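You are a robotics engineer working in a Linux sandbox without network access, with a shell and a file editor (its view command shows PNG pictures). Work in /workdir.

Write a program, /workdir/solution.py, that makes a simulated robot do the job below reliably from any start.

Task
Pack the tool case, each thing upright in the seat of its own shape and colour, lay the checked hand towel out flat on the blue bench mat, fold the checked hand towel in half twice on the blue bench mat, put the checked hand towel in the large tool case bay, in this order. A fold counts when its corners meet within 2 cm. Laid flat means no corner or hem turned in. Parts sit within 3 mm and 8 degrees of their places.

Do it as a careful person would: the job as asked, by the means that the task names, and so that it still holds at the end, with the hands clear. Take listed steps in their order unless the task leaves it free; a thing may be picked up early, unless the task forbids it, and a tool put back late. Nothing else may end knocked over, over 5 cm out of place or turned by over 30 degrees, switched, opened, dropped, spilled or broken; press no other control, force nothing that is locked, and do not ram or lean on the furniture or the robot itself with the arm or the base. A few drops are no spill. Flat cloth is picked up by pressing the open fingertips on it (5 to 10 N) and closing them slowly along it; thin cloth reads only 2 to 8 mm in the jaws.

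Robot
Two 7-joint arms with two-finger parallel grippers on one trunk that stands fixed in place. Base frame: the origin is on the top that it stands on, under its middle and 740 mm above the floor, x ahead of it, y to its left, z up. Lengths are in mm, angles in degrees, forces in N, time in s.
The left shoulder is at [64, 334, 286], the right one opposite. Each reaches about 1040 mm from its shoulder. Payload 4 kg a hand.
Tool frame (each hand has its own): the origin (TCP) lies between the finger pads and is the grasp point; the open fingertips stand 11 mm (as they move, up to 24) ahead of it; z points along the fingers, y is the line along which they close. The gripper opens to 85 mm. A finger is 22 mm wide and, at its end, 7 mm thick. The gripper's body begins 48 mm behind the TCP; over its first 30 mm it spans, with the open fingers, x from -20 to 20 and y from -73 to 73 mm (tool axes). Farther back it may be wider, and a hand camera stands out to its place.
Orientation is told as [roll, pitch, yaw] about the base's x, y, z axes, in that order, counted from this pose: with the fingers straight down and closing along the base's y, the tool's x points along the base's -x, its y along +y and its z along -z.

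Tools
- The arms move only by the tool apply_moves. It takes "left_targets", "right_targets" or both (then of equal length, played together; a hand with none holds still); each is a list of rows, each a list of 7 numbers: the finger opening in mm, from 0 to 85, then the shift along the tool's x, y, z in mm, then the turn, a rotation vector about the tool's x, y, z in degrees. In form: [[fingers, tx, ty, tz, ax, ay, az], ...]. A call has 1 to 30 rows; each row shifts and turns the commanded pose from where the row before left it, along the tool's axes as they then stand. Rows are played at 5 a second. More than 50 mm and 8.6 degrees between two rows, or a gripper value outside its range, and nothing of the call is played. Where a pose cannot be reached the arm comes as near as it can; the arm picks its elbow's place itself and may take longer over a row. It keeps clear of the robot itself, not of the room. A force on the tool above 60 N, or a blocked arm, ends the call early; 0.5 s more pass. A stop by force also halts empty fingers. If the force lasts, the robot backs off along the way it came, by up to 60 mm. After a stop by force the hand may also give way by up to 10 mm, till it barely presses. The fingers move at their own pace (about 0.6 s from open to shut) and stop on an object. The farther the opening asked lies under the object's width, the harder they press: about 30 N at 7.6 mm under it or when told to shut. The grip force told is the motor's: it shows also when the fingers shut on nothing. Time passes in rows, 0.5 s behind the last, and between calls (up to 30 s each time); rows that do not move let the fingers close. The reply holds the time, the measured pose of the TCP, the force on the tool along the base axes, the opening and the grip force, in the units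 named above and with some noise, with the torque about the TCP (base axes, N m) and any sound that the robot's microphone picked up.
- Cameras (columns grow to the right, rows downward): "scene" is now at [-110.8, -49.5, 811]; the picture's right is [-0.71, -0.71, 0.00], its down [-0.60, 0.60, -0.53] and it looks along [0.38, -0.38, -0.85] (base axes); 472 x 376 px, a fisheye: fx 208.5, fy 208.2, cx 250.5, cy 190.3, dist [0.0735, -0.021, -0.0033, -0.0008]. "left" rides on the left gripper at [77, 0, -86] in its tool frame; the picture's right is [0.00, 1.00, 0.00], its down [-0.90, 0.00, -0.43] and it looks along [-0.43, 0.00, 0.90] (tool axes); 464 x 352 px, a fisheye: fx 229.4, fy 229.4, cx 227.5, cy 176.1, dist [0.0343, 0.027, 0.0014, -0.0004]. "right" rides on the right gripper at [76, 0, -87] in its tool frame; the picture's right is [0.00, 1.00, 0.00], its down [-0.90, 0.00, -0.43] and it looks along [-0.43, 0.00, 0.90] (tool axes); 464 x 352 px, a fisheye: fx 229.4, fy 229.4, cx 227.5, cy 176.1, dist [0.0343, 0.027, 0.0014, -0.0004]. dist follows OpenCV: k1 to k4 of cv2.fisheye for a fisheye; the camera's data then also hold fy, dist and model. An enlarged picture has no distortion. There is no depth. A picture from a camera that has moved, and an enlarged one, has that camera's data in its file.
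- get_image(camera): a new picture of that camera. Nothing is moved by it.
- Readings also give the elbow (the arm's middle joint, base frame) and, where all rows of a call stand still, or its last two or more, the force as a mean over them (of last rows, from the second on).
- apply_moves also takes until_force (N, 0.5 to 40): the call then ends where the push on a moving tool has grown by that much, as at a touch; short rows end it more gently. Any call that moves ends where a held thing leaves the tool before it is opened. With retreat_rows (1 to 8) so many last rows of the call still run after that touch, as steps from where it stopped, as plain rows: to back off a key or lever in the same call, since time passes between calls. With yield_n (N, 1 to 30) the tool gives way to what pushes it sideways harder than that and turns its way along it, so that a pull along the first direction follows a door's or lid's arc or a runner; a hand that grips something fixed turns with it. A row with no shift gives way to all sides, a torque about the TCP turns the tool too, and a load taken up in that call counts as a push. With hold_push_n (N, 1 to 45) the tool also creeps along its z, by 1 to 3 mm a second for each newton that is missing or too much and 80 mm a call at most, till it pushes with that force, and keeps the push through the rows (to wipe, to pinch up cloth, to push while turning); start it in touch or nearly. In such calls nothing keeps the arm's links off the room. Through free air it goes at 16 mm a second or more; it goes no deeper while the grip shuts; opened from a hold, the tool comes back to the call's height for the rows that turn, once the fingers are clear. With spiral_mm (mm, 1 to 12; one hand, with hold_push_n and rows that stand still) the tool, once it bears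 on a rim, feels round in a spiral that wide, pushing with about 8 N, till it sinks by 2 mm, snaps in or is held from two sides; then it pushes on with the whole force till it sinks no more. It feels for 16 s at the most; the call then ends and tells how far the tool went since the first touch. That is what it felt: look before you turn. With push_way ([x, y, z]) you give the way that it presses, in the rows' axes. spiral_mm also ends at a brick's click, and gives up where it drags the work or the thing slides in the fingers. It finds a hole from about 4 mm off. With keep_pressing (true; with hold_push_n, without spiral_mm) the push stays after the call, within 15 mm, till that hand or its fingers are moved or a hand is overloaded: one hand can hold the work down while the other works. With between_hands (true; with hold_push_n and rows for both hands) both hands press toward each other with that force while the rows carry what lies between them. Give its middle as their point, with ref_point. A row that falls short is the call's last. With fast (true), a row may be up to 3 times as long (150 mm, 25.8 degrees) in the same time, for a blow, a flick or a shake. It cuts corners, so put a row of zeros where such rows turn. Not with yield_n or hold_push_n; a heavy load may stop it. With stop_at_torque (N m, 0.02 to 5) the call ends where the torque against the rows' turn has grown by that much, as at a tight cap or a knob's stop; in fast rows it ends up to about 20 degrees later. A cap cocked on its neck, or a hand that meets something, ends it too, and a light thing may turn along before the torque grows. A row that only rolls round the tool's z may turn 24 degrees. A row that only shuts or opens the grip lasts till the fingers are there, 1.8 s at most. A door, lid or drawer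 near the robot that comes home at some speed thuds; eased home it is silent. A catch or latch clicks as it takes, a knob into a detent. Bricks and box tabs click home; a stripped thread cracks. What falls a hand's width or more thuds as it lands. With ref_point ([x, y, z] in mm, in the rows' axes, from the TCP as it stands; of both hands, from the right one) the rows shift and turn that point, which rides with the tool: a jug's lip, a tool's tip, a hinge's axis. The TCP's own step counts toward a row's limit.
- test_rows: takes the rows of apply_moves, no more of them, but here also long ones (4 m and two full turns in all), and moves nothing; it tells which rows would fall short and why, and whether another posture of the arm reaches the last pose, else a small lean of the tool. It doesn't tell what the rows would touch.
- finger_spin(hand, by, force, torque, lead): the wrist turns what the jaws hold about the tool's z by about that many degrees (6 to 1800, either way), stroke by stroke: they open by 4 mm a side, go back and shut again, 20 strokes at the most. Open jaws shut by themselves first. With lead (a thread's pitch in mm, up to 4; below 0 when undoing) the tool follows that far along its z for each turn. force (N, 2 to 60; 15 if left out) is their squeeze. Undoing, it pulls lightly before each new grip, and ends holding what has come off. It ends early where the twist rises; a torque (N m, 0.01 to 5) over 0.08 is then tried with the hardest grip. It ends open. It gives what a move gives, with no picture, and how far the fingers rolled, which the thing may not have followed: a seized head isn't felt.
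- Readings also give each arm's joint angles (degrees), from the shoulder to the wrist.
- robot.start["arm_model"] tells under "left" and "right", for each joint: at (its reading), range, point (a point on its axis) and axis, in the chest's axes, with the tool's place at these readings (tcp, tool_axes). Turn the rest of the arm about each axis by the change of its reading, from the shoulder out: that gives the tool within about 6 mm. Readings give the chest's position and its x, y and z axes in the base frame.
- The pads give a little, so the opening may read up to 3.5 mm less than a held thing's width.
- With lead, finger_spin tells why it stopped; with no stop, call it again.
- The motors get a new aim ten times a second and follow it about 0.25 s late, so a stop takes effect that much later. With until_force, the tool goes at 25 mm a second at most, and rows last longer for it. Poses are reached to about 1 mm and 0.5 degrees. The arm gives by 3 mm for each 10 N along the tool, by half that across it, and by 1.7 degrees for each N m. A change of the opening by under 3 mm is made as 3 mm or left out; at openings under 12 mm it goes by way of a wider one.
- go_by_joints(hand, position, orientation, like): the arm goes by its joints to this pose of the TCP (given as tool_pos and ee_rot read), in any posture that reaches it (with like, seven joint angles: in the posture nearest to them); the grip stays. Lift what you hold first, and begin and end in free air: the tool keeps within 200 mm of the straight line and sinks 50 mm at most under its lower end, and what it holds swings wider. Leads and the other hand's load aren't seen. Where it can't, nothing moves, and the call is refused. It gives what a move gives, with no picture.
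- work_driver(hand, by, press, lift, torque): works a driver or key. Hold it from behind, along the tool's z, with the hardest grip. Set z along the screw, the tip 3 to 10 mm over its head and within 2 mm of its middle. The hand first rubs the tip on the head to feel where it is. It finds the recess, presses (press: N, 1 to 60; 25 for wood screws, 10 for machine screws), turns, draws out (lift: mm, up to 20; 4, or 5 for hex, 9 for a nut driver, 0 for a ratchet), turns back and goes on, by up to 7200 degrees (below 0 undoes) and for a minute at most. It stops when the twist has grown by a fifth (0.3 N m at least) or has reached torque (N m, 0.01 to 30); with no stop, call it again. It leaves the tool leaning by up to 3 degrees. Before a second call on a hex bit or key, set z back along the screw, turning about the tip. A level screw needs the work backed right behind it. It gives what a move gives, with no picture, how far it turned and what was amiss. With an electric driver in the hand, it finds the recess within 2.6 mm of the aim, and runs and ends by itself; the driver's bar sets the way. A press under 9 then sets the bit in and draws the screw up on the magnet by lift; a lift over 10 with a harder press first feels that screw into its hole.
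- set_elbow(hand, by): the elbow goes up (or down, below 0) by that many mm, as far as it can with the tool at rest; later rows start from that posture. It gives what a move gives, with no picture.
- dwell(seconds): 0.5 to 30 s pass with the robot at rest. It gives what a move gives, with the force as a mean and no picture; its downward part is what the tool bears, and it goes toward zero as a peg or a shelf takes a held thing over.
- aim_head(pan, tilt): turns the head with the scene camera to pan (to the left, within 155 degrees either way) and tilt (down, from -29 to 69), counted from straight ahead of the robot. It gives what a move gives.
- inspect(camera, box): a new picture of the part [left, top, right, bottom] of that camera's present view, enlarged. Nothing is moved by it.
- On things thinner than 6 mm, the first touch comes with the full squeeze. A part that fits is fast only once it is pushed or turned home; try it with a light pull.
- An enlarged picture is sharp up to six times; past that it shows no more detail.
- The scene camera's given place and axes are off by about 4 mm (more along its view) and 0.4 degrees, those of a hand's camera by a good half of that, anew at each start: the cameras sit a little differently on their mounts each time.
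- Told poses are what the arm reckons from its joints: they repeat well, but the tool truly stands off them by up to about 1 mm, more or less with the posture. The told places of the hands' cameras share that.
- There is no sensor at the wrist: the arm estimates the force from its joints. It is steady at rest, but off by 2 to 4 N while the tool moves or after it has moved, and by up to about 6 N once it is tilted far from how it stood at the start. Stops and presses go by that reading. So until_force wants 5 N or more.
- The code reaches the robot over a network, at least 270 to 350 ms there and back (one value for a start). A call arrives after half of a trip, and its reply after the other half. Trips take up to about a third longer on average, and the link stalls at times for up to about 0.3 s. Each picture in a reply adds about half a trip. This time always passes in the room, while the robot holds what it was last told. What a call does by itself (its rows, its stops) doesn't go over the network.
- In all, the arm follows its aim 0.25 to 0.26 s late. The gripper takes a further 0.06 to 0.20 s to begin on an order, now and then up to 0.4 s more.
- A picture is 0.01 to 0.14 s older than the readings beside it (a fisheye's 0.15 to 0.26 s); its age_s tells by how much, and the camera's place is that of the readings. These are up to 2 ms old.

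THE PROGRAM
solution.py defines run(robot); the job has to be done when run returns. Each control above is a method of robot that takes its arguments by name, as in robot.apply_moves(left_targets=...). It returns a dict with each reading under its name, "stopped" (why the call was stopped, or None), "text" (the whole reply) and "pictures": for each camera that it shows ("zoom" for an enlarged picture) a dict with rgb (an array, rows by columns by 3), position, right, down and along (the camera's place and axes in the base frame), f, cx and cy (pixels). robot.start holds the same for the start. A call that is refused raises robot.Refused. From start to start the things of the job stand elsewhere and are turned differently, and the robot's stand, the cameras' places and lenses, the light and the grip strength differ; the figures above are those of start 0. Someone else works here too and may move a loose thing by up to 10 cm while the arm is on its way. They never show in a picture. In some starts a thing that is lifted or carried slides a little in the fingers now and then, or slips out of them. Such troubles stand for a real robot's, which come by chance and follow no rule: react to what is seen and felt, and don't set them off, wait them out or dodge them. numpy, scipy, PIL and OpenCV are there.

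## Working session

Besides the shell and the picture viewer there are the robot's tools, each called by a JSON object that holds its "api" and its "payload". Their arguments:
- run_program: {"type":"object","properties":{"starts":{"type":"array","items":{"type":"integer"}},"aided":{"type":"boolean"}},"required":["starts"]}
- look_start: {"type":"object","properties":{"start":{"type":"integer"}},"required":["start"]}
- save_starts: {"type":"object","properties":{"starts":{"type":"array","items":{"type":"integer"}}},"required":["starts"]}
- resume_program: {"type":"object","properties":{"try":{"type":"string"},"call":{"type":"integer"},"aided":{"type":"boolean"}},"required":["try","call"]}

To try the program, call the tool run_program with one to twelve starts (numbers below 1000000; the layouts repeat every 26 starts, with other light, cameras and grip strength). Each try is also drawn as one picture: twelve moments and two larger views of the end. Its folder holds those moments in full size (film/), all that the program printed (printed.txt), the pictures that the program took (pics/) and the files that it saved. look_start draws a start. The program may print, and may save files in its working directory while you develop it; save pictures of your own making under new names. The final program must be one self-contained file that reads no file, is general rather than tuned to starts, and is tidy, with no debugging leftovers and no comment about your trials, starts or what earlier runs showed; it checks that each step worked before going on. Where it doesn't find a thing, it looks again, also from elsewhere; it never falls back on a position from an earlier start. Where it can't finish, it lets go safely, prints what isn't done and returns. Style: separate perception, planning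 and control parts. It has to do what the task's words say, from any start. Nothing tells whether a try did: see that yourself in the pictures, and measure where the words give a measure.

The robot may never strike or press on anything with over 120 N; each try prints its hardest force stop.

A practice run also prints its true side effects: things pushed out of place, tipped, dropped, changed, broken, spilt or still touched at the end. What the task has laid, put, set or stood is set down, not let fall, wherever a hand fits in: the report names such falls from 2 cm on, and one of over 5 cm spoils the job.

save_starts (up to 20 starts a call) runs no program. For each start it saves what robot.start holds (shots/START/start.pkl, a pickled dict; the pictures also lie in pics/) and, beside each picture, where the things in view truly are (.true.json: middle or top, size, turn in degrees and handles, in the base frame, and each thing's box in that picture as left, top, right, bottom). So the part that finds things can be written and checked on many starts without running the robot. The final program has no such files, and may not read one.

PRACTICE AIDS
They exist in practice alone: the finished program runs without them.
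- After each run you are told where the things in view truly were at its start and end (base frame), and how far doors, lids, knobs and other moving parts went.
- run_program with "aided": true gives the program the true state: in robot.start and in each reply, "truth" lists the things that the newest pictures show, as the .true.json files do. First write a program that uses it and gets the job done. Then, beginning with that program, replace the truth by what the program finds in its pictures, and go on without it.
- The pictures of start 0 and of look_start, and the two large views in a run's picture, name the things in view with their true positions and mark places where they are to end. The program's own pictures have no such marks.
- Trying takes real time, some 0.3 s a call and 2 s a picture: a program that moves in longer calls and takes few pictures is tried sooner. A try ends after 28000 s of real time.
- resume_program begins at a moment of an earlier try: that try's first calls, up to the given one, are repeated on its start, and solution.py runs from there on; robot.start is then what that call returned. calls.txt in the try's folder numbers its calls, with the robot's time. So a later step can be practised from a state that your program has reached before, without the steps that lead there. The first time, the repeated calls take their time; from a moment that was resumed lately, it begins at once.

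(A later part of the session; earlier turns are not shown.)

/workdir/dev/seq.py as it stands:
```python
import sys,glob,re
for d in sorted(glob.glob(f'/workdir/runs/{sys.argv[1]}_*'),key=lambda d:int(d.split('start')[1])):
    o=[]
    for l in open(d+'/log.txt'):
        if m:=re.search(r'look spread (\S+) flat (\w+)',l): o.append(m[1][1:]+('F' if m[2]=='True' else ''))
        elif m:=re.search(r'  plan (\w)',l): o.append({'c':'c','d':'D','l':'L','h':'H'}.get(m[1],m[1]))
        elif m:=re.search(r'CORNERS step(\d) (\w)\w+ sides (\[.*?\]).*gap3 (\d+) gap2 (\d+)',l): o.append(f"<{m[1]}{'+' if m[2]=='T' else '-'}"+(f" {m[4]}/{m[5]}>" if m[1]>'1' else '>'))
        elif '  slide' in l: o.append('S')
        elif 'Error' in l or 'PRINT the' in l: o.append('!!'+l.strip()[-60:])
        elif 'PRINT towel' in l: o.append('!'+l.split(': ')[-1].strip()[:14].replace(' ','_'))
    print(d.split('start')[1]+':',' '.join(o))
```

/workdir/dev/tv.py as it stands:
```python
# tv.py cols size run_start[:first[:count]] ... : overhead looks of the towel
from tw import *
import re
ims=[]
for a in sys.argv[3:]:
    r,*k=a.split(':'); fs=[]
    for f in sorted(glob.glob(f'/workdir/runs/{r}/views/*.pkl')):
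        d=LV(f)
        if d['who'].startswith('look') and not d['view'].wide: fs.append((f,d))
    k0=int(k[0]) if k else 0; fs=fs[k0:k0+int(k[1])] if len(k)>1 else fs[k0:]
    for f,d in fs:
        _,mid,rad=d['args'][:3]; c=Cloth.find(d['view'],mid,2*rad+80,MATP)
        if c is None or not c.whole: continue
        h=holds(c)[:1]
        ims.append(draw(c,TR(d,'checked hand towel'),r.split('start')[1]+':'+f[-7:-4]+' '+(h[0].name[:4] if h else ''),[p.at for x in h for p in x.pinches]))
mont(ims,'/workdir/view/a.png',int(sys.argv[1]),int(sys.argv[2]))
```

{"api": "run_program", "payload": {"starts": [0,1,2,3,4,5,6,7,8,9,10,11], "aided": true}}

```text
start 0: the program ran to its end; ended at 577 s after 311 calls; force stops 0; side effects: none; picture: runs/097_start0/film.png
truly, at the start (base frame, mm): solder reel middle [179.0, -442.0, 15.0], turned -141.0 degrees; signal finder middle [254.0, -512.0, 17.0], turned 32.0 degrees; flux tin middle [318.0, -644.0, 11.0], turned -67.0 degrees; aerial splitter middle [394.0, -606.0, 14.0], turned -60.0 degrees; fuse carton middle [450.0, -668.0, 12.0], turned -24.0 degrees; tape roll middle [467.0, -747.0, 10.0], turned -41.0 degrees; meter battery middle [501.0, -810.0, 9.0], turned -27.0 degrees; power adaptor middle [587.0, -825.0, 23.0], turned 40.0 degrees; checked hand towel middle [729.0, -229.0, 20.0], its own corners [[720.0, -305.0, 1.0], [607.0, -207.0, 2.0], [681.0, -145.0, 23.0], [842.0, -226.0, 1.0]], 26% lying open; blue bench mat top [332.0, -269.0, 3.0], turned -45.0 degrees; large tool case bay top [552.0, -530.0, 5.0], turned -45.0 degrees
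truly, at the end (base frame, mm): solder reel middle [179.0, -442.0, 15.0], turned -141.0 degrees; signal finder middle [254.0, -512.0, 17.0], turned 32.0 degrees; flux tin middle [318.0, -644.0, 11.0], turned -67.0 degrees; aerial splitter middle [394.0, -606.0, 14.0], turned -60.0 degrees; fuse carton middle [450.0, -668.0, 12.0], turned -24.0 degrees; tape roll middle [467.0, -747.0, 10.0], turned -41.0 degrees; meter battery middle [501.0, -810.0, 9.0], turned -27.0 degrees; power adaptor middle [587.0, -825.0, 23.0], turned 40.0 degrees; checked hand towel middle [492.0, -134.0, 8.0], its own corners [[684.0, -258.0, 7.0], [451.0, -290.0, 17.0], [347.0, 72.0, 1.0], [471.0, -127.0, 1.0]], 42% lying open; blue bench mat top [332.0, -269.0, 3.0], turned -45.0 degrees; large tool case bay top [552.0, -530.0, 5.0], turned -45.0 degrees
towel, to be laid flat: it is not where it was
'enough'
0 14

start 1: the program ran to its end; ended at 552 s after 306 calls; force stops 0; side effects: none; picture: runs/097_start1/film.png
truly, at the start (base frame, mm): solder reel middle [183.0, -431.0, 15.0], turned -160.0 degrees; signal finder middle [272.0, -546.0, 17.0], turned 46.0 degrees; flux tin middle [234.0, -493.0, 11.0], turned 138.0 degrees; aerial splitter middle [393.0, -630.0, 14.0], turned 12.0 degrees; fuse carton middle [331.0, -584.0, 12.0], turned 70.0 degrees; tape roll middle [453.0, -687.0, 10.0], turned -71.0 degrees; meter battery middle [506.0, -786.0, 9.0], turned 42.0 degrees; power adaptor middle [582.0, -822.0, 23.0], turned 143.0 degrees; checked hand towel middle [736.0, -272.0, 18.0], its own corners [[732.0, -341.0, 1.0], [607.0, -272.0, 2.0], [673.0, -214.0, 22.0], [891.0, -256.0, 25.0]], 31% lying open; blue bench mat top [332.0,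 -269.0, 3.0], turned -45.0 degrees; large tool case bay top [552.0, -530.0, 5.0], turned -45.0 degrees; tool case middle [605.0, -583.0, 18.0], turned -45.0 degrees
truly, at the end (base frame, mm): solder reel middle [183.0, -431.0, 15.0], turned -160.0 degrees; signal finder middle [272.0, -546.0, 17.0], turned 46.0 degrees; flux tin middle [234.0, -493.0, 11.0], turned 138.0 degrees; aerial splitter middle [393.0, -630.0, 14.0], turned 12.0 degrees; fuse carton middle [331.0, -584.0, 12.0], turned 70.0 degrees; tape roll middle [453.0, -687.0, 10.0], turned -71.0 degrees; meter battery middle [506.0, -786.0, 9.0], turned 42.0 degrees; power adaptor middle [582.0, -822.0, 23.0], turned 143.0 degrees; checked hand towel middle [477.0, -129.0, 10.0], its own corners [[680.0, -257.0, 19.0], [454.0, -279.0, 12.0], [340.0, 71.0, 8.0], [322.0, -143.0, 4.0]], 50% lying open; blue bench mat top [332.0, -269.0, 3.0], turned -45.0 degrees; large tool case bay top [552.0, -530.0, 5.0], turned -45.0 degrees
towel, to be laid flat: the fingers hold no cloth
towel, to be laid flat: it is not where it was
'enough'
0 14

start 2: the program ran to its end; ended at 590 s after 296 calls; force stops 0; side effects: none; picture: runs/097_start2/film.png
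truly, at the start (base frame, mm): solder reel middle [227.0, -470.0, 15.0], turned -146.0 degrees; signal finder middle [272.0, -550.0, 17.0], turned 72.0 degrees; flux tin middle [182.0, -400.0, 11.0], turned -103.0 degrees; aerial splitter middle [335.0, -629.0, 14.0], turned -76.0 degrees; fuse carton middle [445.0, -650.0, 12.0], turned -127.0 degrees; tape roll middle [431.0, -732.0, 10.0], turned -99.0 degrees; meter battery middle [526.0, -777.0, 9.0], turned -133.0 degrees; power adaptor middle [566.0, -833.0, 23.0], turned -47.0 degrees; checked hand towel middle [669.0, -272.0, 19.0], its own corners [[649.0, -323.0, 1.0], [561.0, -227.0, 2.0], [594.0, -211.0, 1.0], [771.0, -286.0, 1.0]], 21% lying open; blue bench mat top [332.0, -269.0, 3.0], turned -45.0 degrees; large tool case bay top [552.0, -530.0, 5.0], turned -45.0 degrees
truly, at the end (base frame, mm): solder reel middle [227.0, -470.0, 15.0], turned -146.0 degrees; signal finder middle [272.0, -550.0, 17.0], turned 72.0 degrees; flux tin middle [182.0, -400.0, 11.0], turned -103.0 degrees; aerial splitter middle [335.0, -629.0, 14.0], turned -76.0 degrees; fuse carton middle [445.0, -650.0, 12.0], turned -127.0 degrees; tape roll middle [431.0, -732.0, 10.0], turned -99.0 degrees; meter battery middle [526.0, -777.0, 9.0], turned -133.0 degrees; power adaptor middle [566.0, -833.0, 23.0], turned -47.0 degrees; checked hand towel middle [374.0, -139.0, 15.0], its own corners [[346.0, -159.0, 4.0], [189.0, -50.0, 3.0], [427.0, -186.0, 19.0], [541.0, -220.0, 1.0]], 46% lying open; blue bench mat top [332.0, -269.0, 3.0], turned -45.0 degrees; large tool case bay top [552.0, -530.0, 5.0], turned -45.0 degrees
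'enough'
0 14

start 3: the program ran to its end; ended at 571 s after 300 calls; force stops 0; side effects: none; picture: runs/097_start3/film.png
truly, at the start (base frame, mm): solder reel middle [172.0, -413.0, 15.0], turned -13.0 degrees; signal finder middle [259.0, -521.0, 17.0], turned 127.0 degrees; flux tin middle [306.0, -597.0, 11.0], turned 53.0 degrees; aerial splitter middle [379.0, -615.0, 14.0], turned -105.0 degrees; fuse carton middle [410.0, -684.0, 12.0], turned -62.0 degrees; tape roll middle [449.0, -745.0, 10.0], turned -56.0 degrees; meter battery middle [540.0, -761.0, 9.0], turned 41.0 degrees; power adaptor middle [590.0, -827.0, 23.0], turned 50.0 degrees; checked hand towel middle [703.0, -238.0, 23.0], its own corners [[706.0, -314.0, 1.0], [574.0, -245.0, 2.0], [639.0, -192.0, 8.0], [803.0, -220.0, 1.0]], 23% lying open; blue bench mat top [332.0, -269.0, 3.0], turned -45.0 degrees; large tool case bay top [552.0, -530.0, 5.0], turned -45.0 degrees; tool case middle [605.0, -583.0, 18.0], turned -45.0 degrees
truly, at the end (base frame, mm): solder reel middle [172.0, -413.0, 15.0], turned -13.0 degrees; signal finder middle [259.0, -521.0, 17.0], turned 127.0 degrees; flux tin middle [306.0, -597.0, 11.0], turned 53.0 degrees; aerial splitter middle [379.0, -615.0, 14.0], turned -105.0 degrees; fuse carton middle [410.0, -684.0, 12.0], turned -62.0 degrees; tape roll middle [449.0, -745.0, 10.0], turned -56.0 degrees; meter battery middle [540.0, -761.0, 9.0], turned 41.0 degrees; power adaptor middle [590.0, -827.0, 23.0], turned 50.0 degrees; checked hand towel middle [469.0, -124.0, 8.0], its own corners [[648.0, -258.0, 1.0], [465.0, -257.0, 4.0], [357.0, 70.0, 1.0], [348.0, -136.0, 16.0]], 43% lying open; blue bench mat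 top [332.0, -269.0, 3.0], turned -45.0 degrees; large tool case bay top [552.0, -530.0, 5.0], turned -45.0 degrees
'enough'
0 14

start 4: the program ran to its end; ended at 621 s after 326 calls; force stops 0; side effects: none; picture: runs/097_start4/film.png
truly, at the start (base frame, mm): solder reel middle [238.0, -555.0, 15.0], turned 25.0 degrees; signal finder middle [226.0, -458.0, 17.0], turned 139.0 degrees; flux tin middle [379.0, -594.0, 11.0], turned 162.0 degrees; aerial splitter middle [161.0, -483.0, 14.0], turned 138.0 degrees; fuse carton middle [413.0, -667.0, 12.0], turned 30.0 degrees; tape roll middle [446.0, -738.0, 10.0], turned -50.0 degrees; meter battery middle [519.0, -757.0, 9.0], turned 53.0 degrees; power adaptor middle [572.0, -847.0, 23.0], turned 123.0 degrees; checked hand towel middle [736.0, -211.0, 25.0], its own corners [[736.0, -271.0, 1.0], [607.0, -192.0, 2.0], [699.0, -164.0, 23.0], [861.0, -225.0, 52.0]], 21% lying open; blue bench mat top [332.0, -269.0, 3.0], turned -45.0 degrees; large tool case bay top [552.0, -530.0, 5.0], turned -45.0 degrees
truly, at the end (base frame, mm): signal finder middle [226.0, -458.0, 17.0], turned 139.0 degrees; flux tin middle [379.0, -594.0, 11.0], turned 162.0 degrees; aerial splitter middle [161.0, -483.0, 14.0], turned 138.0 degrees; fuse carton middle [413.0, -667.0, 12.0], turned 30.0 degrees; tape roll middle [446.0, -738.0, 10.0], turned -50.0 degrees; meter battery middle [519.0, -757.0, 9.0], turned 53.0 degrees; power adaptor middle [572.0, -847.0, 23.0], turned 123.0 degrees; checked hand towel middle [473.0, -130.0, 7.0], its own corners [[663.0, -280.0, 1.0], [448.0, -287.0, 9.0], [358.0, 78.0, 14.0], [302.0, -131.0, 14.0]], 53% lying open; blue bench mat top [332.0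, -269.0, 3.0], turned -45.0 degrees; large tool case bay top [552.0, -530.0, 5.0], turned -45.0 degrees
towel, to be laid flat: the fingers hold no cloth
'enough'
0 14

start 5: the program ran to its end; ended at 572 s after 305 calls; force stops 0; side effects: none; picture: runs/097_start5/film.png
truly, at the start (base frame, mm): solder reel middle [184.0, -495.0, 15.0], turned 69.0 degrees; signal finder middle [256.0, -540.0, 17.0], turned 43.0 degrees; flux tin middle [287.0, -605.0, 11.0], turned -20.0 degrees; aerial splitter middle [351.0, -658.0, 14.0], turned 45.0 degrees; fuse carton middle [383.0, -687.0, 12.0], turned 138.0 degrees; tape roll middle [455.0, -695.0, 10.0], turned -132.0 degrees; meter battery middle [491.0, -750.0, 9.0], turned 70.0 degrees; power adaptor middle [558.0, -808.0, 23.0], turned 44.0 degrees; checked hand towel middle [696.0, -190.0, 22.0], its own corners [[689.0, -255.0, 1.0], [564.0, -183.0, 2.0], [660.0, -127.0, 1.0], [811.0, -204.0, 1.0]], 27% lying open; blue bench mat top [332.0, -269.0, 3.0], turned -45.0 degrees; large tool case bay top [552.0, -530.0, 5.0], turned -45.0 degrees
truly, at the end (base frame, mm): solder reel middle [184.0, -495.0, 15.0], turned 69.0 degrees; signal finder middle [256.0, -540.0, 17.0], turned 43.0 degrees; aerial splitter middle [351.0, -658.0, 14.0], turned 45.0 degrees; fuse carton middle [383.0, -687.0, 12.0], turned 138.0 degrees; tape roll middle [455.0, -695.0, 10.0], turned -132.0 degrees; meter battery middle [491.0, -750.0, 9.0], turned 70.0 degrees; power adaptor middle [558.0, -808.0, 23.0], turned 44.0 degrees; checked hand towel middle [489.0, -102.0, 5.0], its own corners [[674.0, -247.0, 3.0], [471.0, -244.0, 11.0], [354.0, 76.0, 19.0], [344.0, -127.0, 14.0]],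 57% lying open; blue bench mat top [332.0, -269.0, 3.0], turned -45.0 degrees; large tool case bay top [552.0, -530.0, 5.0], turned -45.0 degrees
towel, to be laid flat: the fingers hold no cloth
towel, to be laid flat: the fingers hold no cloth
'enough'
0 14

start 6: the program ran to its end; ended at 535 s after 281 calls; force stops 0; side effects: none; picture: runs/097_start6/film.png
truly, at the start (base frame, mm): solder reel middle [230.0, -521.0, 15.0], turned -146.0 degrees; signal finder middle [157.0, -435.0, 17.0], turned 116.0 degrees; flux tin middle [323.0, -541.0, 11.0], turned -148.0 degrees; aerial splitter middle [346.0, -647.0, 14.0], turned -172.0 degrees; fuse carton middle [433.0, -668.0, 12.0], turned -70.0 degrees; tape roll middle [268.0, -584.0, 10.0], turned 142.0 degrees; meter battery middle [470.0, -744.0, 9.0], turned 11.0 degrees; power adaptor middle [559.0, -823.0, 23.0], turned -30.0 degrees; checked hand towel middle [657.0, -214.0, 22.0], its own corners [[667.0, -289.0, 1.0], [530.0, -219.0, 2.0], [620.0, -153.0, 10.0], [711.0, -300.0, 17.0]], 25% lying open; blue bench mat top [332.0, -269.0, 3.0], turned -45.0 degrees; large tool case bay top [552.0, -530.0, 5.0], turned -45.0 degrees; tool case middle [605.0, -583.0, 18.0], turned -45.0 degrees
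truly, at the end (base frame, mm): solder reel middle [230.0, -521.0, 15.0], turned -146.0 degrees; signal finder middle [157.0, -435.0, 17.0], turned 116.0 degrees; flux tin middle [323.0, -541.0, 11.0], turned -148.0 degrees; aerial splitter middle [346.0, -647.0, 14.0], turned -172.0 degrees; fuse carton middle [433.0, -668.0, 12.0], turned -70.0 degrees; tape roll middle [268.0, -584.0, 10.0], turned 142.0 degrees; meter battery middle [470.0, -744.0, 9.0], turned 11.0 degrees; power adaptor middle [559.0, -823.0, 23.0], turned -30.0 degrees; checked hand towel middle [467.0, -131.0, 7.0], its own corners [[259.0, -73.0, 4.0], [410.0, 43.0, 12.0], [690.0, -181.0, 1.0], [495.0, -359.0, 4.0]], 85% lying open; blue bench mat top [332.0, -269.0, 3.0], turned -45.0 degrees; large tool case bay top [552.0, -530.0, 5.0], turned -45.0 degrees
towel, to be laid flat: the fingers hold no cloth
towel, to be laid flat: the fingers hold no cloth
'enough'
0 14

start 7: the program ran to its end; ended at 623 s after 317 calls; force stops 0; side effects: none; picture: runs/097_start7/film.png
truly, at the start (base frame, mm): solder reel middle [269.0, -480.0, 15.0], turned -136.0 degrees; signal finder middle [169.0, -443.0, 17.0], turned 62.0 degrees; flux tin middle [335.0, -571.0, 11.0], turned 112.0 degrees; aerial splitter middle [393.0, -614.0, 14.0], turned 162.0 degrees; fuse carton middle [249.0, -544.0, 12.0], turned 48.0 degrees; tape roll middle [420.0, -700.0, 10.0], turned -11.0 degrees; meter battery middle [503.0, -800.0, 9.0], turned 165.0 degrees; power adaptor middle [588.0, -827.0, 23.0], turned 51.0 degrees; checked hand towel middle [713.0, -225.0, 22.0], its own corners [[693.0, -289.0, 1.0], [576.0, -203.0, 2.0], [685.0, -142.0, 8.0], [827.0, -214.0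, 1.0]], 27% lying open; blue bench mat top [332.0, -269.0, 3.0], turned -45.0 degrees; large tool case bay top [552.0, -530.0, 5.0], turned -45.0 degrees; tool case middle [605.0, -583.0, 18.0], turned -45.0 degrees
truly, at the end (base frame, mm): solder reel middle [269.0, -480.0, 15.0], turned -136.0 degrees; signal finder middle [169.0, -443.0, 17.0], turned 62.0 degrees; flux tin middle [335.0, -571.0, 11.0], turned 112.0 degrees; aerial splitter middle [393.0, -614.0, 14.0], turned 162.0 degrees; fuse carton middle [249.0, -544.0, 12.0], turned 48.0 degrees; tape roll middle [420.0, -700.0, 10.0], turned -11.0 degrees; meter battery middle [503.0, -800.0, 9.0], turned 165.0 degrees; power adaptor middle [588.0, -827.0, 23.0], turned 51.0 degrees; checked hand towel middle [471.0, -129.0, 11.0], its own corners [[361.0, 50.0, 1.0], [338.0, -165.0, 11.0], [671.0, -257.0, 1.0], [463.0, -278.0, 4.0]], 45% lying open; blue bench mat top [332.0, -269.0, 3.0], turned -45.0 degrees; large tool case bay top [552.0, -530.0, 5.0], turned -45.0 degrees
'enough'
0 14

start 8: the program ran to its end; ended at 604 s after 333 calls; force stops 0; side effects: none; picture: runs/097_start8/film.png
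truly, at the start (base frame, mm): solder reel middle [190.0, -445.0, 15.0], turned 143.0 degrees; signal finder middle [274.0, -539.0, 17.0], turned 69.0 degrees; flux tin middle [335.0, -586.0, 11.0], turned -45.0 degrees; aerial splitter middle [362.0, -642.0, 14.0], turned 67.0 degrees; fuse carton middle [428.0, -658.0, 12.0], turned -45.0 degrees; tape roll middle [467.0, -718.0, 10.0], turned -152.0 degrees; meter battery middle [534.0, -756.0, 9.0], turned 83.0 degrees; power adaptor middle [570.0, -815.0, 23.0], turned 37.0 degrees; checked hand towel middle [683.0, -213.0, 17.0], its own corners [[677.0, -291.0, 1.0], [551.0, -204.0, 2.0], [622.0, -146.0, 10.0], [797.0, -165.0, -3.0]], 30% lying open; blue bench mat top [332.0, -269.0, 3.0], turned -45.0 degrees; large tool case bay top [552.0, -530.0, 5.0], turned -45.0 degrees; tool case middle [605.0, -583.0, 18.0], turned -45.0 degrees
truly, at the end (base frame, mm): solder reel middle [190.0, -445.0, 15.0], turned 143.0 degrees; signal finder middle [274.0, -539.0, 17.0], turned 69.0 degrees; flux tin middle [335.0, -586.0, 11.0], turned -45.0 degrees; aerial splitter middle [362.0, -642.0, 14.0], turned 67.0 degrees; fuse carton middle [428.0, -658.0, 12.0], turned -45.0 degrees; tape roll middle [467.0, -718.0, 10.0], turned -152.0 degrees; meter battery middle [534.0, -756.0, 9.0], turned 83.0 degrees; power adaptor middle [570.0, -815.0, 23.0], turned 37.0 degrees; checked hand towel middle [478.0, -113.0, 4.0], its own corners [[349.0, 101.0, 12.0], [315.0, -146.0, 4.0], [685.0, -249.0, 7.0], [447.0, -273.0, 4.0]], 59% lying open; blue bench mat top [332.0, -269.0, 3.0], turned -45.0 degrees; large tool case bay top [552.0, -530.0, 5.0], turned -45.0 degrees
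'enough'
0 14

start 9: the program ran to its end; ended at 595 s after 293 calls; force stops 0; side effects: none; picture: runs/097_start9/film.png
truly, at the start (base frame, mm): solder reel middle [288.0, -554.0, 15.0], turned 153.0 degrees; signal finder middle [223.0, -499.0, 17.0], turned 45.0 degrees; flux tin middle [353.0, -568.0, 11.0], turned -50.0 degrees; aerial splitter middle [374.0, -643.0, 14.0], turned 58.0 degrees; fuse carton middle [423.0, -674.0, 12.0], turned -42.0 degrees; tape roll middle [443.0, -748.0, 10.0], turned -129.0 degrees; meter battery middle [543.0, -766.0, 9.0], turned -58.0 degrees; power adaptor middle [571.0, -840.0, 23.0], turned 57.0 degrees; checked hand towel middle [658.0, -225.0, 24.0], its own corners [[665.0, -280.0, 1.0], [540.0, -219.0, 2.0], [615.0, -164.0, 42.0], [785.0, -229.0, 1.0]], 21% lying open; blue bench mat top [332.0, -269.0, 3.0], turned -45.0 degrees; large tool case bay top [552.0, -530.0, 5.0], turned -45.0 degrees; tool case middle [605.0, -583.0, 18.0], turned -45.0 degrees
truly, at the end (base frame, mm): solder reel middle [288.0, -554.0, 15.0], turned 153.0 degrees; signal finder middle [223.0, -499.0, 17.0], turned 45.0 degrees; flux tin middle [353.0, -568.0, 11.0], turned -50.0 degrees; aerial splitter middle [374.0, -643.0, 14.0], turned 58.0 degrees; fuse carton middle [423.0, -674.0, 12.0], turned -42.0 degrees; tape roll middle [443.0, -748.0, 10.0], turned -129.0 degrees; meter battery middle [543.0, -766.0, 9.0], turned -58.0 degrees; power adaptor middle [571.0, -840.0, 23.0], turned 57.0 degrees; checked hand towel middle [461.0, -150.0, 4.0], its own corners [[414.0, 82.0, 16.0], [255.0, -110.0, 17.0], [511.0, -380.0, 13.0], [681.0, -191.0, 5.0]], 93% lying open; blue bench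 mat top [332.0, -269.0, 3.0], turned -45.0 degrees; large tool case bay top [552.0, -530.0, 5.0], turned -45.0 degrees
'enough'
0 14

start 10: the program ran to its end; ended at 588 s after 339 calls; force stops 0; side effects: none; picture: runs/097_start10/film.png
truly, at the start (base frame, mm): solder reel middle [204.0, -430.0, 15.0], turned 37.0 degrees; signal finder middle [255.0, -528.0, 17.0], turned 34.0 degrees; flux tin middle [347.0, -566.0, 11.0], turned -24.0 degrees; aerial splitter middle [331.0, -660.0, 14.0], turned -132.0 degrees; fuse carton middle [392.0, -722.0, 12.0], turned 119.0 degrees; tape roll middle [486.0, -718.0, 10.0], turned 55.0 degrees; meter battery middle [437.0, -632.0, 9.0], turned 139.0 degrees; power adaptor middle [558.0, -804.0, 23.0], turned 163.0 degrees; checked hand towel middle [674.0, -198.0, 19.0], its own corners [[642.0, -291.0, 3.0], [530.0, -177.0, 2.0], [631.0, -108.0, 1.0], [776.0, -199.0, 3.0]], 30% lying open; blue bench mat top [332.0, -269.0, 3.0], turned -45.0 degrees; large tool case bay top [552.0, -530.0, 5.0], turned -45.0 degrees
truly, at the end (base frame, mm): solder reel middle [204.0, -430.0, 15.0], turned 37.0 degrees; signal finder middle [255.0, -528.0, 17.0], turned 34.0 degrees; flux tin middle [347.0, -566.0, 11.0], turned -24.0 degrees; fuse carton middle [392.0, -722.0, 12.0], turned 119.0 degrees; tape roll middle [486.0, -718.0, 10.0], turned 55.0 degrees; meter battery middle [437.0, -632.0, 9.0], turned 139.0 degrees; power adaptor middle [558.0, -804.0, 23.0], turned 163.0 degrees; checked hand towel middle [490.0, -116.0, 6.0], its own corners [[674.0, -263.0, 2.0], [467.0, -274.0, 8.0], [360.0, 84.0, 17.0], [335.0, -145.0, 17.0]], 55% lying open; blue bench mat top [332.0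, -269.0, 3.0], turned -45.0 degrees; large tool case bay top [552.0, -530.0, 5.0], turned -45.0 degrees
'enough'
0 14

start 11: the program ran to its end; ended at 597 s after 290 calls; force stops 0; side effects: none; picture: runs/097_start11/film.png
truly, at the start (base frame, mm): solder reel middle [158.0, -398.0, 15.0], turned -87.0 degrees; signal finder middle [244.0, -496.0, 17.0], turned -146.0 degrees; flux tin middle [294.0, -593.0, 11.0], turned 87.0 degrees; aerial splitter middle [350.0, -663.0, 14.0], turned 175.0 degrees; fuse carton middle [446.0, -667.0, 12.0], turned -23.0 degrees; tape roll middle [405.0, -725.0, 10.0], turned 139.0 degrees; meter battery middle [503.0, -777.0, 9.0], turned 119.0 degrees; power adaptor middle [574.0, -813.0, 23.0], turned 135.0 degrees; checked hand towel middle [736.0, -216.0, 22.0], its own corners [[737.0, -274.0, 1.0], [608.0, -202.0, 2.0], [688.0, -162.0, 14.0], [854.0, -257.0, 23.0]], 22% lying open; blue bench mat top [332.0, -269.0, 3.0], turned -45.0 degrees; large tool case bay top [552.0, -530.0, 5.0], turned -45.0 degrees
truly, at the end (base frame, mm): solder reel middle [158.0, -398.0, 15.0], turned -87.0 degrees; signal finder middle [244.0, -496.0, 17.0], turned -146.0 degrees; flux tin middle [294.0, -593.0, 11.0], turned 87.0 degrees; aerial splitter middle [350.0, -663.0, 14.0], turned 175.0 degrees; fuse carton middle [446.0, -667.0, 12.0], turned -23.0 degrees; tape roll middle [405.0, -725.0, 10.0], turned 139.0 degrees; meter battery middle [503.0, -777.0, 9.0], turned 119.0 degrees; power adaptor middle [574.0, -813.0, 23.0], turned 135.0 degrees; checked hand towel middle [376.0, -143.0, 15.0], its own corners [[209.0, -84.0, 4.0], [338.0, -97.0, 10.0], [518.0, -163.0, 1.0], [496.0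, -172.0, 10.0]], 30% lying open; blue bench mat top [332.0, -269.0, 3.0], turned -45.0 degrees; large tool case bay top [552.0, -530.0, 5.0], turned -45.0 degrees
towel, to be laid flat: the fingers hold no cloth
'enough'
0 14
```

```bash
cd /workdir; python3 dev/seq.py 097 | cut -c1-400
```

```text
0: .25 c .42 c .42 c .45 D .53 D .51 D .48 c .38 D .29 D .34 D .35 D !it_is_not_wher .35 D .39 D .40
1: .29 c .40 c .41 c !the_fingers_ho .42 c .44 D .53 c .40 L .80 L .77 L .71 L !it_is_not_wher .71 D .48 D .46 D .47
2: .20 c .48 D .56 D .60 c .38 c .58 c .51 c .52 c .46 c .46 c .50 c .48 c .48 c .46
3: .22 c .48 c .47 c .48 c .47 c .56 c .51 D .59 L .89 L .79 L .97 c .39 D .39 D .40
4: .24 c .43 c .45 L .38 c .41 D !the_fingers_ho .41 D .42 D .44 D .49 D .54 D .53 D .50 D .50 D .51
5: .28 c .59 D !the_fingers_ho .60 c .50 c .52 c .58 D .54 D .54 D .54 D .54 D !the_fingers_ho .54 c .51 D .53 D .56
6: .24 c !the_fingers_ho .24 c !the_fingers_ho .24 c .32 c .37 D .45 c .35 c .33 c .37 c .35 c .37 D .45 L .88 L .84
7: .26 c .47 D .51 c .29 c .36 c .33 c .32 c .35 D .52 D .54 D .53 D .50 D .40 D .41
8: .28 c .48 L .56 c .47 D .53 D .53 D .54 D .54 D .55 D .56 D .56 D .56 D .56 D .56
9: .22 c .47 c .37 c .31 c .41 c .46 c .50 c .50 D .57 c .33 L .72 L .97 L .89 L .92
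10: .29 c .45 D .52 D .55 D .51 c .36 D .43 D .59 D .56 D .52 D .56 D .53 D .52 D .54
11: .23 c .43 c .47 c !the_fingers_ho .47 c .40 c .45 c .51 D .53 D .52 D .47 c .34 c .28 c .30 c .28
```

```bash
cd /workdir/dev; python3 tv.py 9 200 097_start8:0:9 097_start2:0:9 097_start3:2:11 097_start9:7:7 097_start10:0:9
```

```text
(no output)
```

View /workdir/view/a.png

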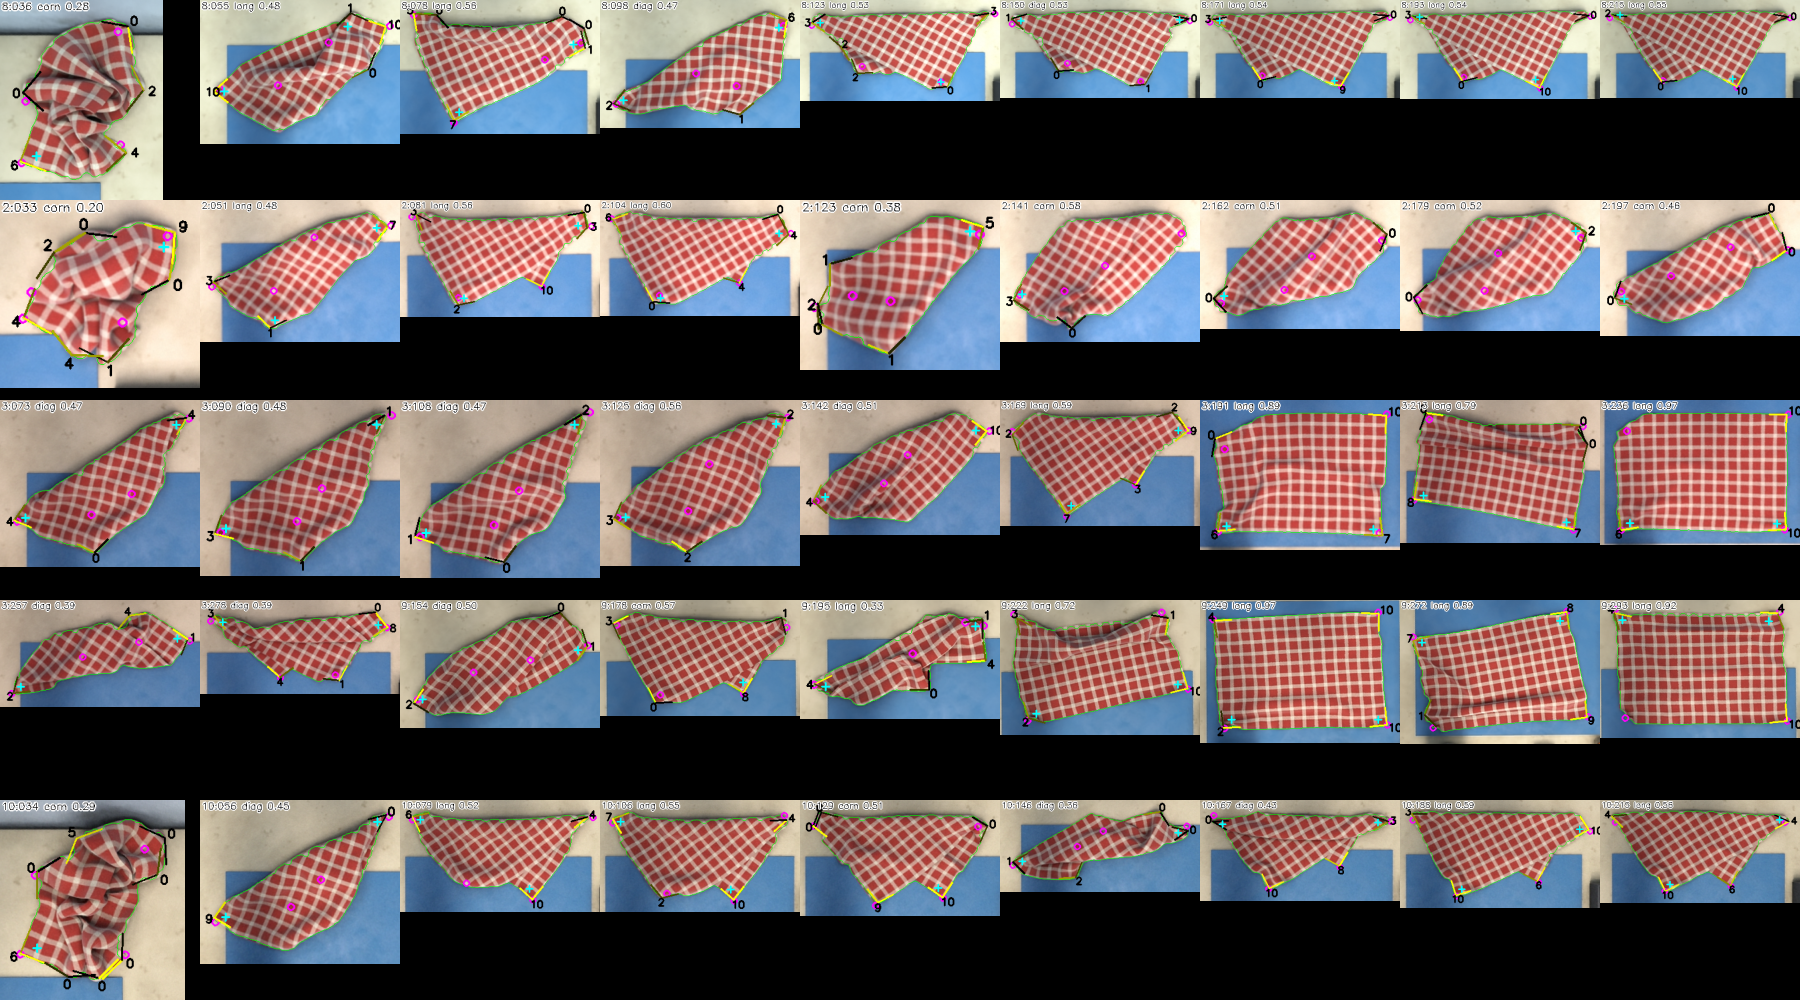

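```bash
cd /workdir; grep -E "cannot" runs/097_start8/log.txt | cut -c1-420 | sed -n '1,6p'; grep -c cannot runs/097_start*/log.txt | tr '\n' ' '
```

```text
[134|214|c79] cannot plan<step [[352, 118, 110, 209, 0, 0, 40], [352, 118, 27, 209, 0, 0, 40], [352, 118, 47, 209, 0, 0, 0], [618, 276, 110, 209, 0, 0, 40], [618, 276, 24, 209, 0, 0, 40], [618, 276, 44, 209, 0, 0, 0]] left hand would fall short: row 10, 11 (row 10: the arm would meet the other arm; short by 34.0 mm and 1.0 degrees; no clear posture reaches the last pose from here; it does with the tool turned by [-29
[134|215|c80] cannot plan<step [[351, 117, 110, 215, 0, 0, 40], [351, 117, 27, 215, 0, 0, 40], [351, 117, 47, 215, 0, 0, 0], [632, 295, 110, 215, 0, 0, 40], [632, 295, 24, 215, 0, 0, 40], [632, 295, 44, 215, 0, 0, 0]] left hand would fall short: row 10, 11 (row 10: the arm would meet the other arm; short by 33.0 mm and 1.0 degrees; no clear posture reaches the last pose from here; it does with the tool turned by [-29
[134|216|c81] cannot plan<step [[350, 117, 110, 224, 0, 0, 40], [350, 117, 27, 224, 0, 0, 40], [350, 117, 47, 224, 0, 0, 0], [583, 321, 110, 224, 0, 0, 40], [583, 321, 24, 224, 0, 0, 40], [583, 321, 44, 224, 0, 0, 0]] left hand would fall short: row 9, 10 (row 9: the arm would meet the other arm; short by 34.0 mm and 1.0 degrees; no clear posture reaches the last pose from here; it does with the tool turned by [-29.0
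[218|394|c124] cannot plan<step [[225, 291, 110, 155, 0, 0, 40], [225, 291, 24, 155, 0, 0, 40], [225, 291, 44, 155, 0, 0, 0], [537, 138, 110, 155, 0, 0, 40], [537, 138, 27, 155, 0, 0, 40], [537, 138, 47, 155, 0, 0, 0]] left hand would fall short: row 11, 12 (row 11: the arm would meet the other arm; short by 31.0 mm and 1.0 degrees; no clear posture reaches the last pose from here; it does with the tool turned by [-1
[307|592|c172] cannot plan<step [[207, 301, 110, 153, 0, 0, 40], [207, 301, 24, 153, 0, 0, 40], [207, 301, 44, 153, 0, 0, 0], [513, 142, 110, 153, 0, 0, 40], [513, 142, 27, 153, 0, 0, 40], [513, 142, 47, 153, 0, 0, 0]] left hand would fall short: row 11, 12 (row 11: the arm would meet the other arm; short by 31.0 mm and 1.0 degrees; no clear posture reaches the last pose from here; it does with the tool turned by [-3
[348|688|c194] cannot plan<step [[203, 311, 110, 151, 0, 0, 40], [203, 311, 24, 151, 0, 0, 40], [203, 311, 44, 151, 0, 0, 0], [512, 144, 110, 151, 0, 0, 40], [512, 144, 27, 151, 0, 0, 40], [512, 144, 47, 151, 0, 0, 0]] left hand would fall short: row 11, 12 (row 11: the arm would meet the other arm; short by 33.0 mm and 1.0 degrees; no clear posture reaches the last pose from here; it does with the tool turned by [-1
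runs/097_start0/log.txt:0 runs/097_start1/log.txt:7 runs/097_start10/log.txt:12 runs/097_start11/log.txt:1 runs/097_start2/log.txt:3 runs/097_start3/log.txt:3 runs/097_start4/log.txt:7 runs/097_start5/log.txt:7 runs/097_start6/log.txt:0 runs/097_start7/log.txt:4 runs/097_start8/log.txt:15 runs/097_start9/log.txt:0 
```

```bash
cd /workdir; awk -F'|c' '{split($2,a,"]"); if (a[1]>=73 && a[1]<=90) print}' runs/097_start3/log.txt | sed -E 's/ +/ /g; s/\[ /[/g' | cut -c1-210; echo; awk -F'|c' '{split($2,a,"]"); if (a[1]>=191 && a[1]<=213) print}' runs/097_start3/log.txt | sed -E 's/ +/ /g; s/\[ /[/g; s/ j\[[^]]*\]//g' | cut -c1-330
```

```text
[128|222|c73] view look<<module> right [[337, 123, 4], [175, 107, 3], [424, 168, 4], [548, 331, 12]] open 0.48 top 35.0
[128|223|c73] look spread 0.47 flat False rect [388.6 170.7 433.8 177.5 31.7]
[128|223|c74] plan corner worth 1.03 [196.5 116.4] s0.5 dtrue 4 body [1. 0.3]
[132|225|c75] hover<step r [196.3 117.2 113. 336. 0.1 -0. 40. ] e[-0.2 0.8 -1.2 0.1] w39.7 gf0.0 F[0.1 -0.1 1.4] j[40, 22, -25, 125, 16, 36, 35] el-38 
[133|226|c77] view correction<step right [[337, 123, 4], [175, 107, 3], [424, 168, 4], [548, 331, 12]] open 0.48 top 35.0
[133|226|c77] correction [7.4 -0. ]
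[135|227|c78] touch<pinch r [204.6 116.7 46.3 335.7 0.4 0.1 40. ] e[0.8 0.4 0.1 -0.2] w39.7 gf0.0 F[-1.1 -1.1 0.3] j[46, 31, -16, 130, 24, 22, 28] el25 
[137|231|c79] touch<pinch r [203.6 116.4 27.1 335.8 -0.1 0.3 40. ] e[-0.3 0.1 3.9 -0.1] w39.7 gf0.1 F[-1.3 -1.2 2.7] j[48, 34, -14, 131, 26, 17, 27] el44 stopped in row 5 (right hand): the force on the tool cha
[140|238|c80] pinch<step r [203.2 118. 29.1 335.7 0. 0.3 0. ] e[-0.4 1.6 2. -0.1] w8.3 gf21.1 F[0.2 -0.6 7.6] j[48, 34, -14, 130, 26, 18, 27] el41 
[140|238|c80] PINCHED [(8.3, 21.1)] [(8.3, 21.1)]
[146|258|c81] carry<lay r [703.7 274.4 550.2 339.1 20.1 21.8 0. ] e[1.7 1.5 -4. 0.1] w2.9 gf8.3 F[-2.8 -0.2 -0.7] j[-3, 32, -21, 25, 16, 94, 108] el-48 
[150|267|c83] carry<lay r [587.8 236.1 504.6 339.2 4.7 6.5 0. ] e[0. 0.4 0.4 0.2] w2.9 gf7.5 F[-0.3 -0.6 -1.2] j[3, 32, -21, 26, 14, 114, 101] el-29 
[156|283|c84] carry<lay r [196.1 110.2 30.2 338.7 -0.1 0.1 0. ] e[0.5 1.8 -0.7 -0.3] w2.9 gf7.9 F[1.8 -0.2 3.7] j[49, 33, -15, 131, 27, 18, 27] el39 
[157|288|c85] release<lay r [195.8 110. 29.9 339. -0. 0.2 36. ] e[-0.3 -0.1 -0.3 0.3] w35.5 gf0.1 F[0.4 0.4 0.6] j[49, 33, -15, 132, 28, 18, 27] el39 
[159|290|c86] release<lay r [195.9 110. 130.2 338.5 -0. -0.1 36. ] e[-0.1 -0.1 0.2 -0.2] w35.5 gf0.1 F[-1.2 -0.6 -2.3] j[36, 19, -29, 125, 15, 39, 38] el-57 
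[162|292|c88] go_to_look<look r [434.3 129.7 339.9 270. -0.2 0.2 36. ] e[-0.3 -0.3 -0.1 -0. ] w35.5 gf0.1 F[-2.1 -0.8 -0.7] j[9, 7, -10, 93, 1, 80, 25] el-153 
[163|294|c90] view look<<module> right [[334, 130, 4], [173, 105, 2], [387, 198, 4], [531, 348, 12]] open 0.49 top 40.0
[163|295|c90] look spread 0.48 flat False rect [374.6 176.6 428.9 182.4 33.8]

[365|740|c191] view look<<module> right [[241, -91, 4], [256, 95, 4], [619, 171, 7], [605, -94, 4]] open 0.88 top 24.0
[365|740|c191] look spread 0.89 flat False rect [425. 39.7 384.4 271.7 -1.2]
[365|740|c191] NEARLY [[241, -91, 4], [256, 95, 4], [619, 171, 7], [605, -94, 4]] [187, 371, 266, 363] 0.88
[365|740|c191] NEARLY [[241, -91, 4], [256, 95, 4], [619, 171, 7], [605, -94, 4]] [187, 371, 266, 363] 0.88
[365|742|c192] cannot plan<step [[262, -77, 110, 179, 0, 0, 40], [262, -77, 27, 179, 0, 0, 40], [262, -77, 47, 179, 0, 0, 0], [589, -84, 110, 179, 0, 0, 40], [589, -84, 27, 179, 0, 0, 40], [589, -84, 47, 179, 0, 0, 0]] left hand would fall short: row 3, 4, 5 (row 3: the arm would meet the robot's body; short by 9.0 mm and 0.0 de
[365|742|c193] plan long hem worth 3.34 [257.4 109.8] s0.0 dtrue 30 [599.3 155.2] s1.0 dtrue 3 body [0.1 -1. ]
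[370|746|c194] hover<step r [598.5 155.3 118. 187.7 -0.3 -0.1 40. ] e[-0.9 0.1 0.8 -0.1] w39.2 gf0.0 F[-0.2 -0.8 -0.7] el14 
[373|749|c195] hover<step l [258.5 110.6 118.5 187.8 -0.1 -0.1 40. ] e[1. 0.7 1.3 0. ] w39.2 gf0.0 F[-1.5 0.4 -1.5] el176 
[374|751|c197] view correction<step left [[241, -91, 4], [256, 95, 4], [619, 171, 7], [605, -94, 4]] open 0.88 top 24.0
[374|751|c197] correction [-2.1 0.5]
[376|753|c199] view correction<step right [[241, -91, 4], [256, 95, 4], [619, 171, 7], [605, -94, 4]] open 0.88 top 24.0
[376|753|c199] correction [1. -0.]
[378|755|c200] touch<pinch l [255.1 109.7 49. 187.8 0.1 0. 40. ] e[-0.2 -0.6 -0.2 0. ] w39.2 gf0.0 F[-1.4 0.6 -1.2] el163 r [601.2 155.4 48.2 188.1 0.2 0.1 40. ] e[0.9 0.2 -1. 0.3] w39.2 gf0.0 F[-1.6 -0.9 0.5] el41 
[380|758|c201] touch<pinch l [255.8 110.2 27.6 187.8 0.1 -0.2 40. ] e[0.6 -0.1 1.4 0. ] w39.2 gf0.2 F[-1.1 -0.4 3.2] el160 r [599.4 156. 27.2 187.7 0.3 0.1 40. ] e[-0.9 0.9 1. -0.1] w39.2 gf0.3 F[-0.4 -0.6 1.6] el51 
[383|765|c202] pinch<step l [257.9 107.4 29. 187.6 0.5 -0.4 0. ] e[2. -2.8 1.4 -0.2] w12.5 gf22.6 F[-1.6 -4. 8.1] el160 r [601. 155.7 28.2 187.6 0.1 -0.1 0. ] e[1.6 -0.3 1. -0.1] w2.4 gf22.6 F[-1.9 -3.6 8.2] el51 
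[383|765|c202] PINCHED [(12.5, 22.6), (2.4, 22.6)] [(12.5, 22.6), (2.4, 22.6)]
[386|775|c203] carry<lay l [253.2 19. 298.2 180.1 -0.5 0.6 0. ] e[-0.1 0.7 -4.7 0.1] w12.0 gf22.9 F[-1.2 0.2 -1. ] el168 r [597.9 16.9 298.7 179.9 0.1 0.2 0. ] e[-0.3 -1.2 -4.2 -0.1] w2.4 gf23.1 F[-0.1 0.8 -1.9] el-127 
[390|788|c205] carry<lay l [253.1 138. 252.6 180.1 0.1 0.1 0. ] e[-0.2 -0.3 -0.3 0.1] w12.0 gf22.7 F[-0.8 -0.2 -0.4] el215 r [597.8 138. 253.7 180.1 -0.4 0.1 0. ] e[-0.4 -0.1 0.8 0.1] w2.4 gf23.0 F[-1.5 -2.5 0.6] el-46 
[393|797|c206] carry<lay l [252.3 323.6 29.8 180.1 -0.1 -0.5 0. ] e[-1. -0.7 -1.1 0.1] w12.0 gf22.9 F[-0.4 0.1 0.5] el291 r [598.9 324.1 30. 180.1 -0.1 -0.2 0. ] e[0.7 -0. -0.9 0.1] w2.4 gf23.0 F[0.1 -1.2 0.2] el128 
[395|801|c207] release<lay l [252.2 323.8 29.8 180.1 -0.1 -0.4 36. ] e[-0.1 0.2 0. -0. ] w36.0 gf0.1 F[-0.7 0.1 0.1] el291 r [598.8 323.8 30.2 180.1 -0.1 -0.1 36. ] e[-0.1 -0.3 0.2 -0. ] w36.5 gf0.0 F[-0.1 -1.1 0.5] el128 
[396|804|c208] release<lay l [252.8 323.7 130.1 180.1 -0.1 -0.4 36. ] e[0.5 0.1 0.1 -0. ] w36.0 gf0.1 F[-1.3 -0.1 -0.7] el284 r [599.1 323.8 131.1 180.1 0. -0.1 36. ] e[0.1 -0.3 1.1 -0. ] w36.5 gf0.0 F[-0.1 -0.5 -0.1] el103 
[399|806|c209] park<look l [68.2 294.9 330.2 180.2 -0. 0.2 36. ] e[-1.1 -0.9 0.2 0.2] w36.0 gf0.0 F[-1.1 1.1 -0.5] el284 
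[402|809|c211] go_to_look<look r [424.7 142.6 338.9 270.2 0.5 -0.1 36. ] e[-1. -0.1 -1.1 0.2] w36.5 gf0.1 F[-1.3 0.6 0. ] el-143 
[404|811|c213] view look<<module> right [[213, 145, 4], [253, 334, 11], [608, 317, 16], [590, 75, 4]] open 0.79 top 34.0
[404|812|c213] look spread 0.79 flat False rect [415.2 220.8 398.9 245.9 -7. ]
```

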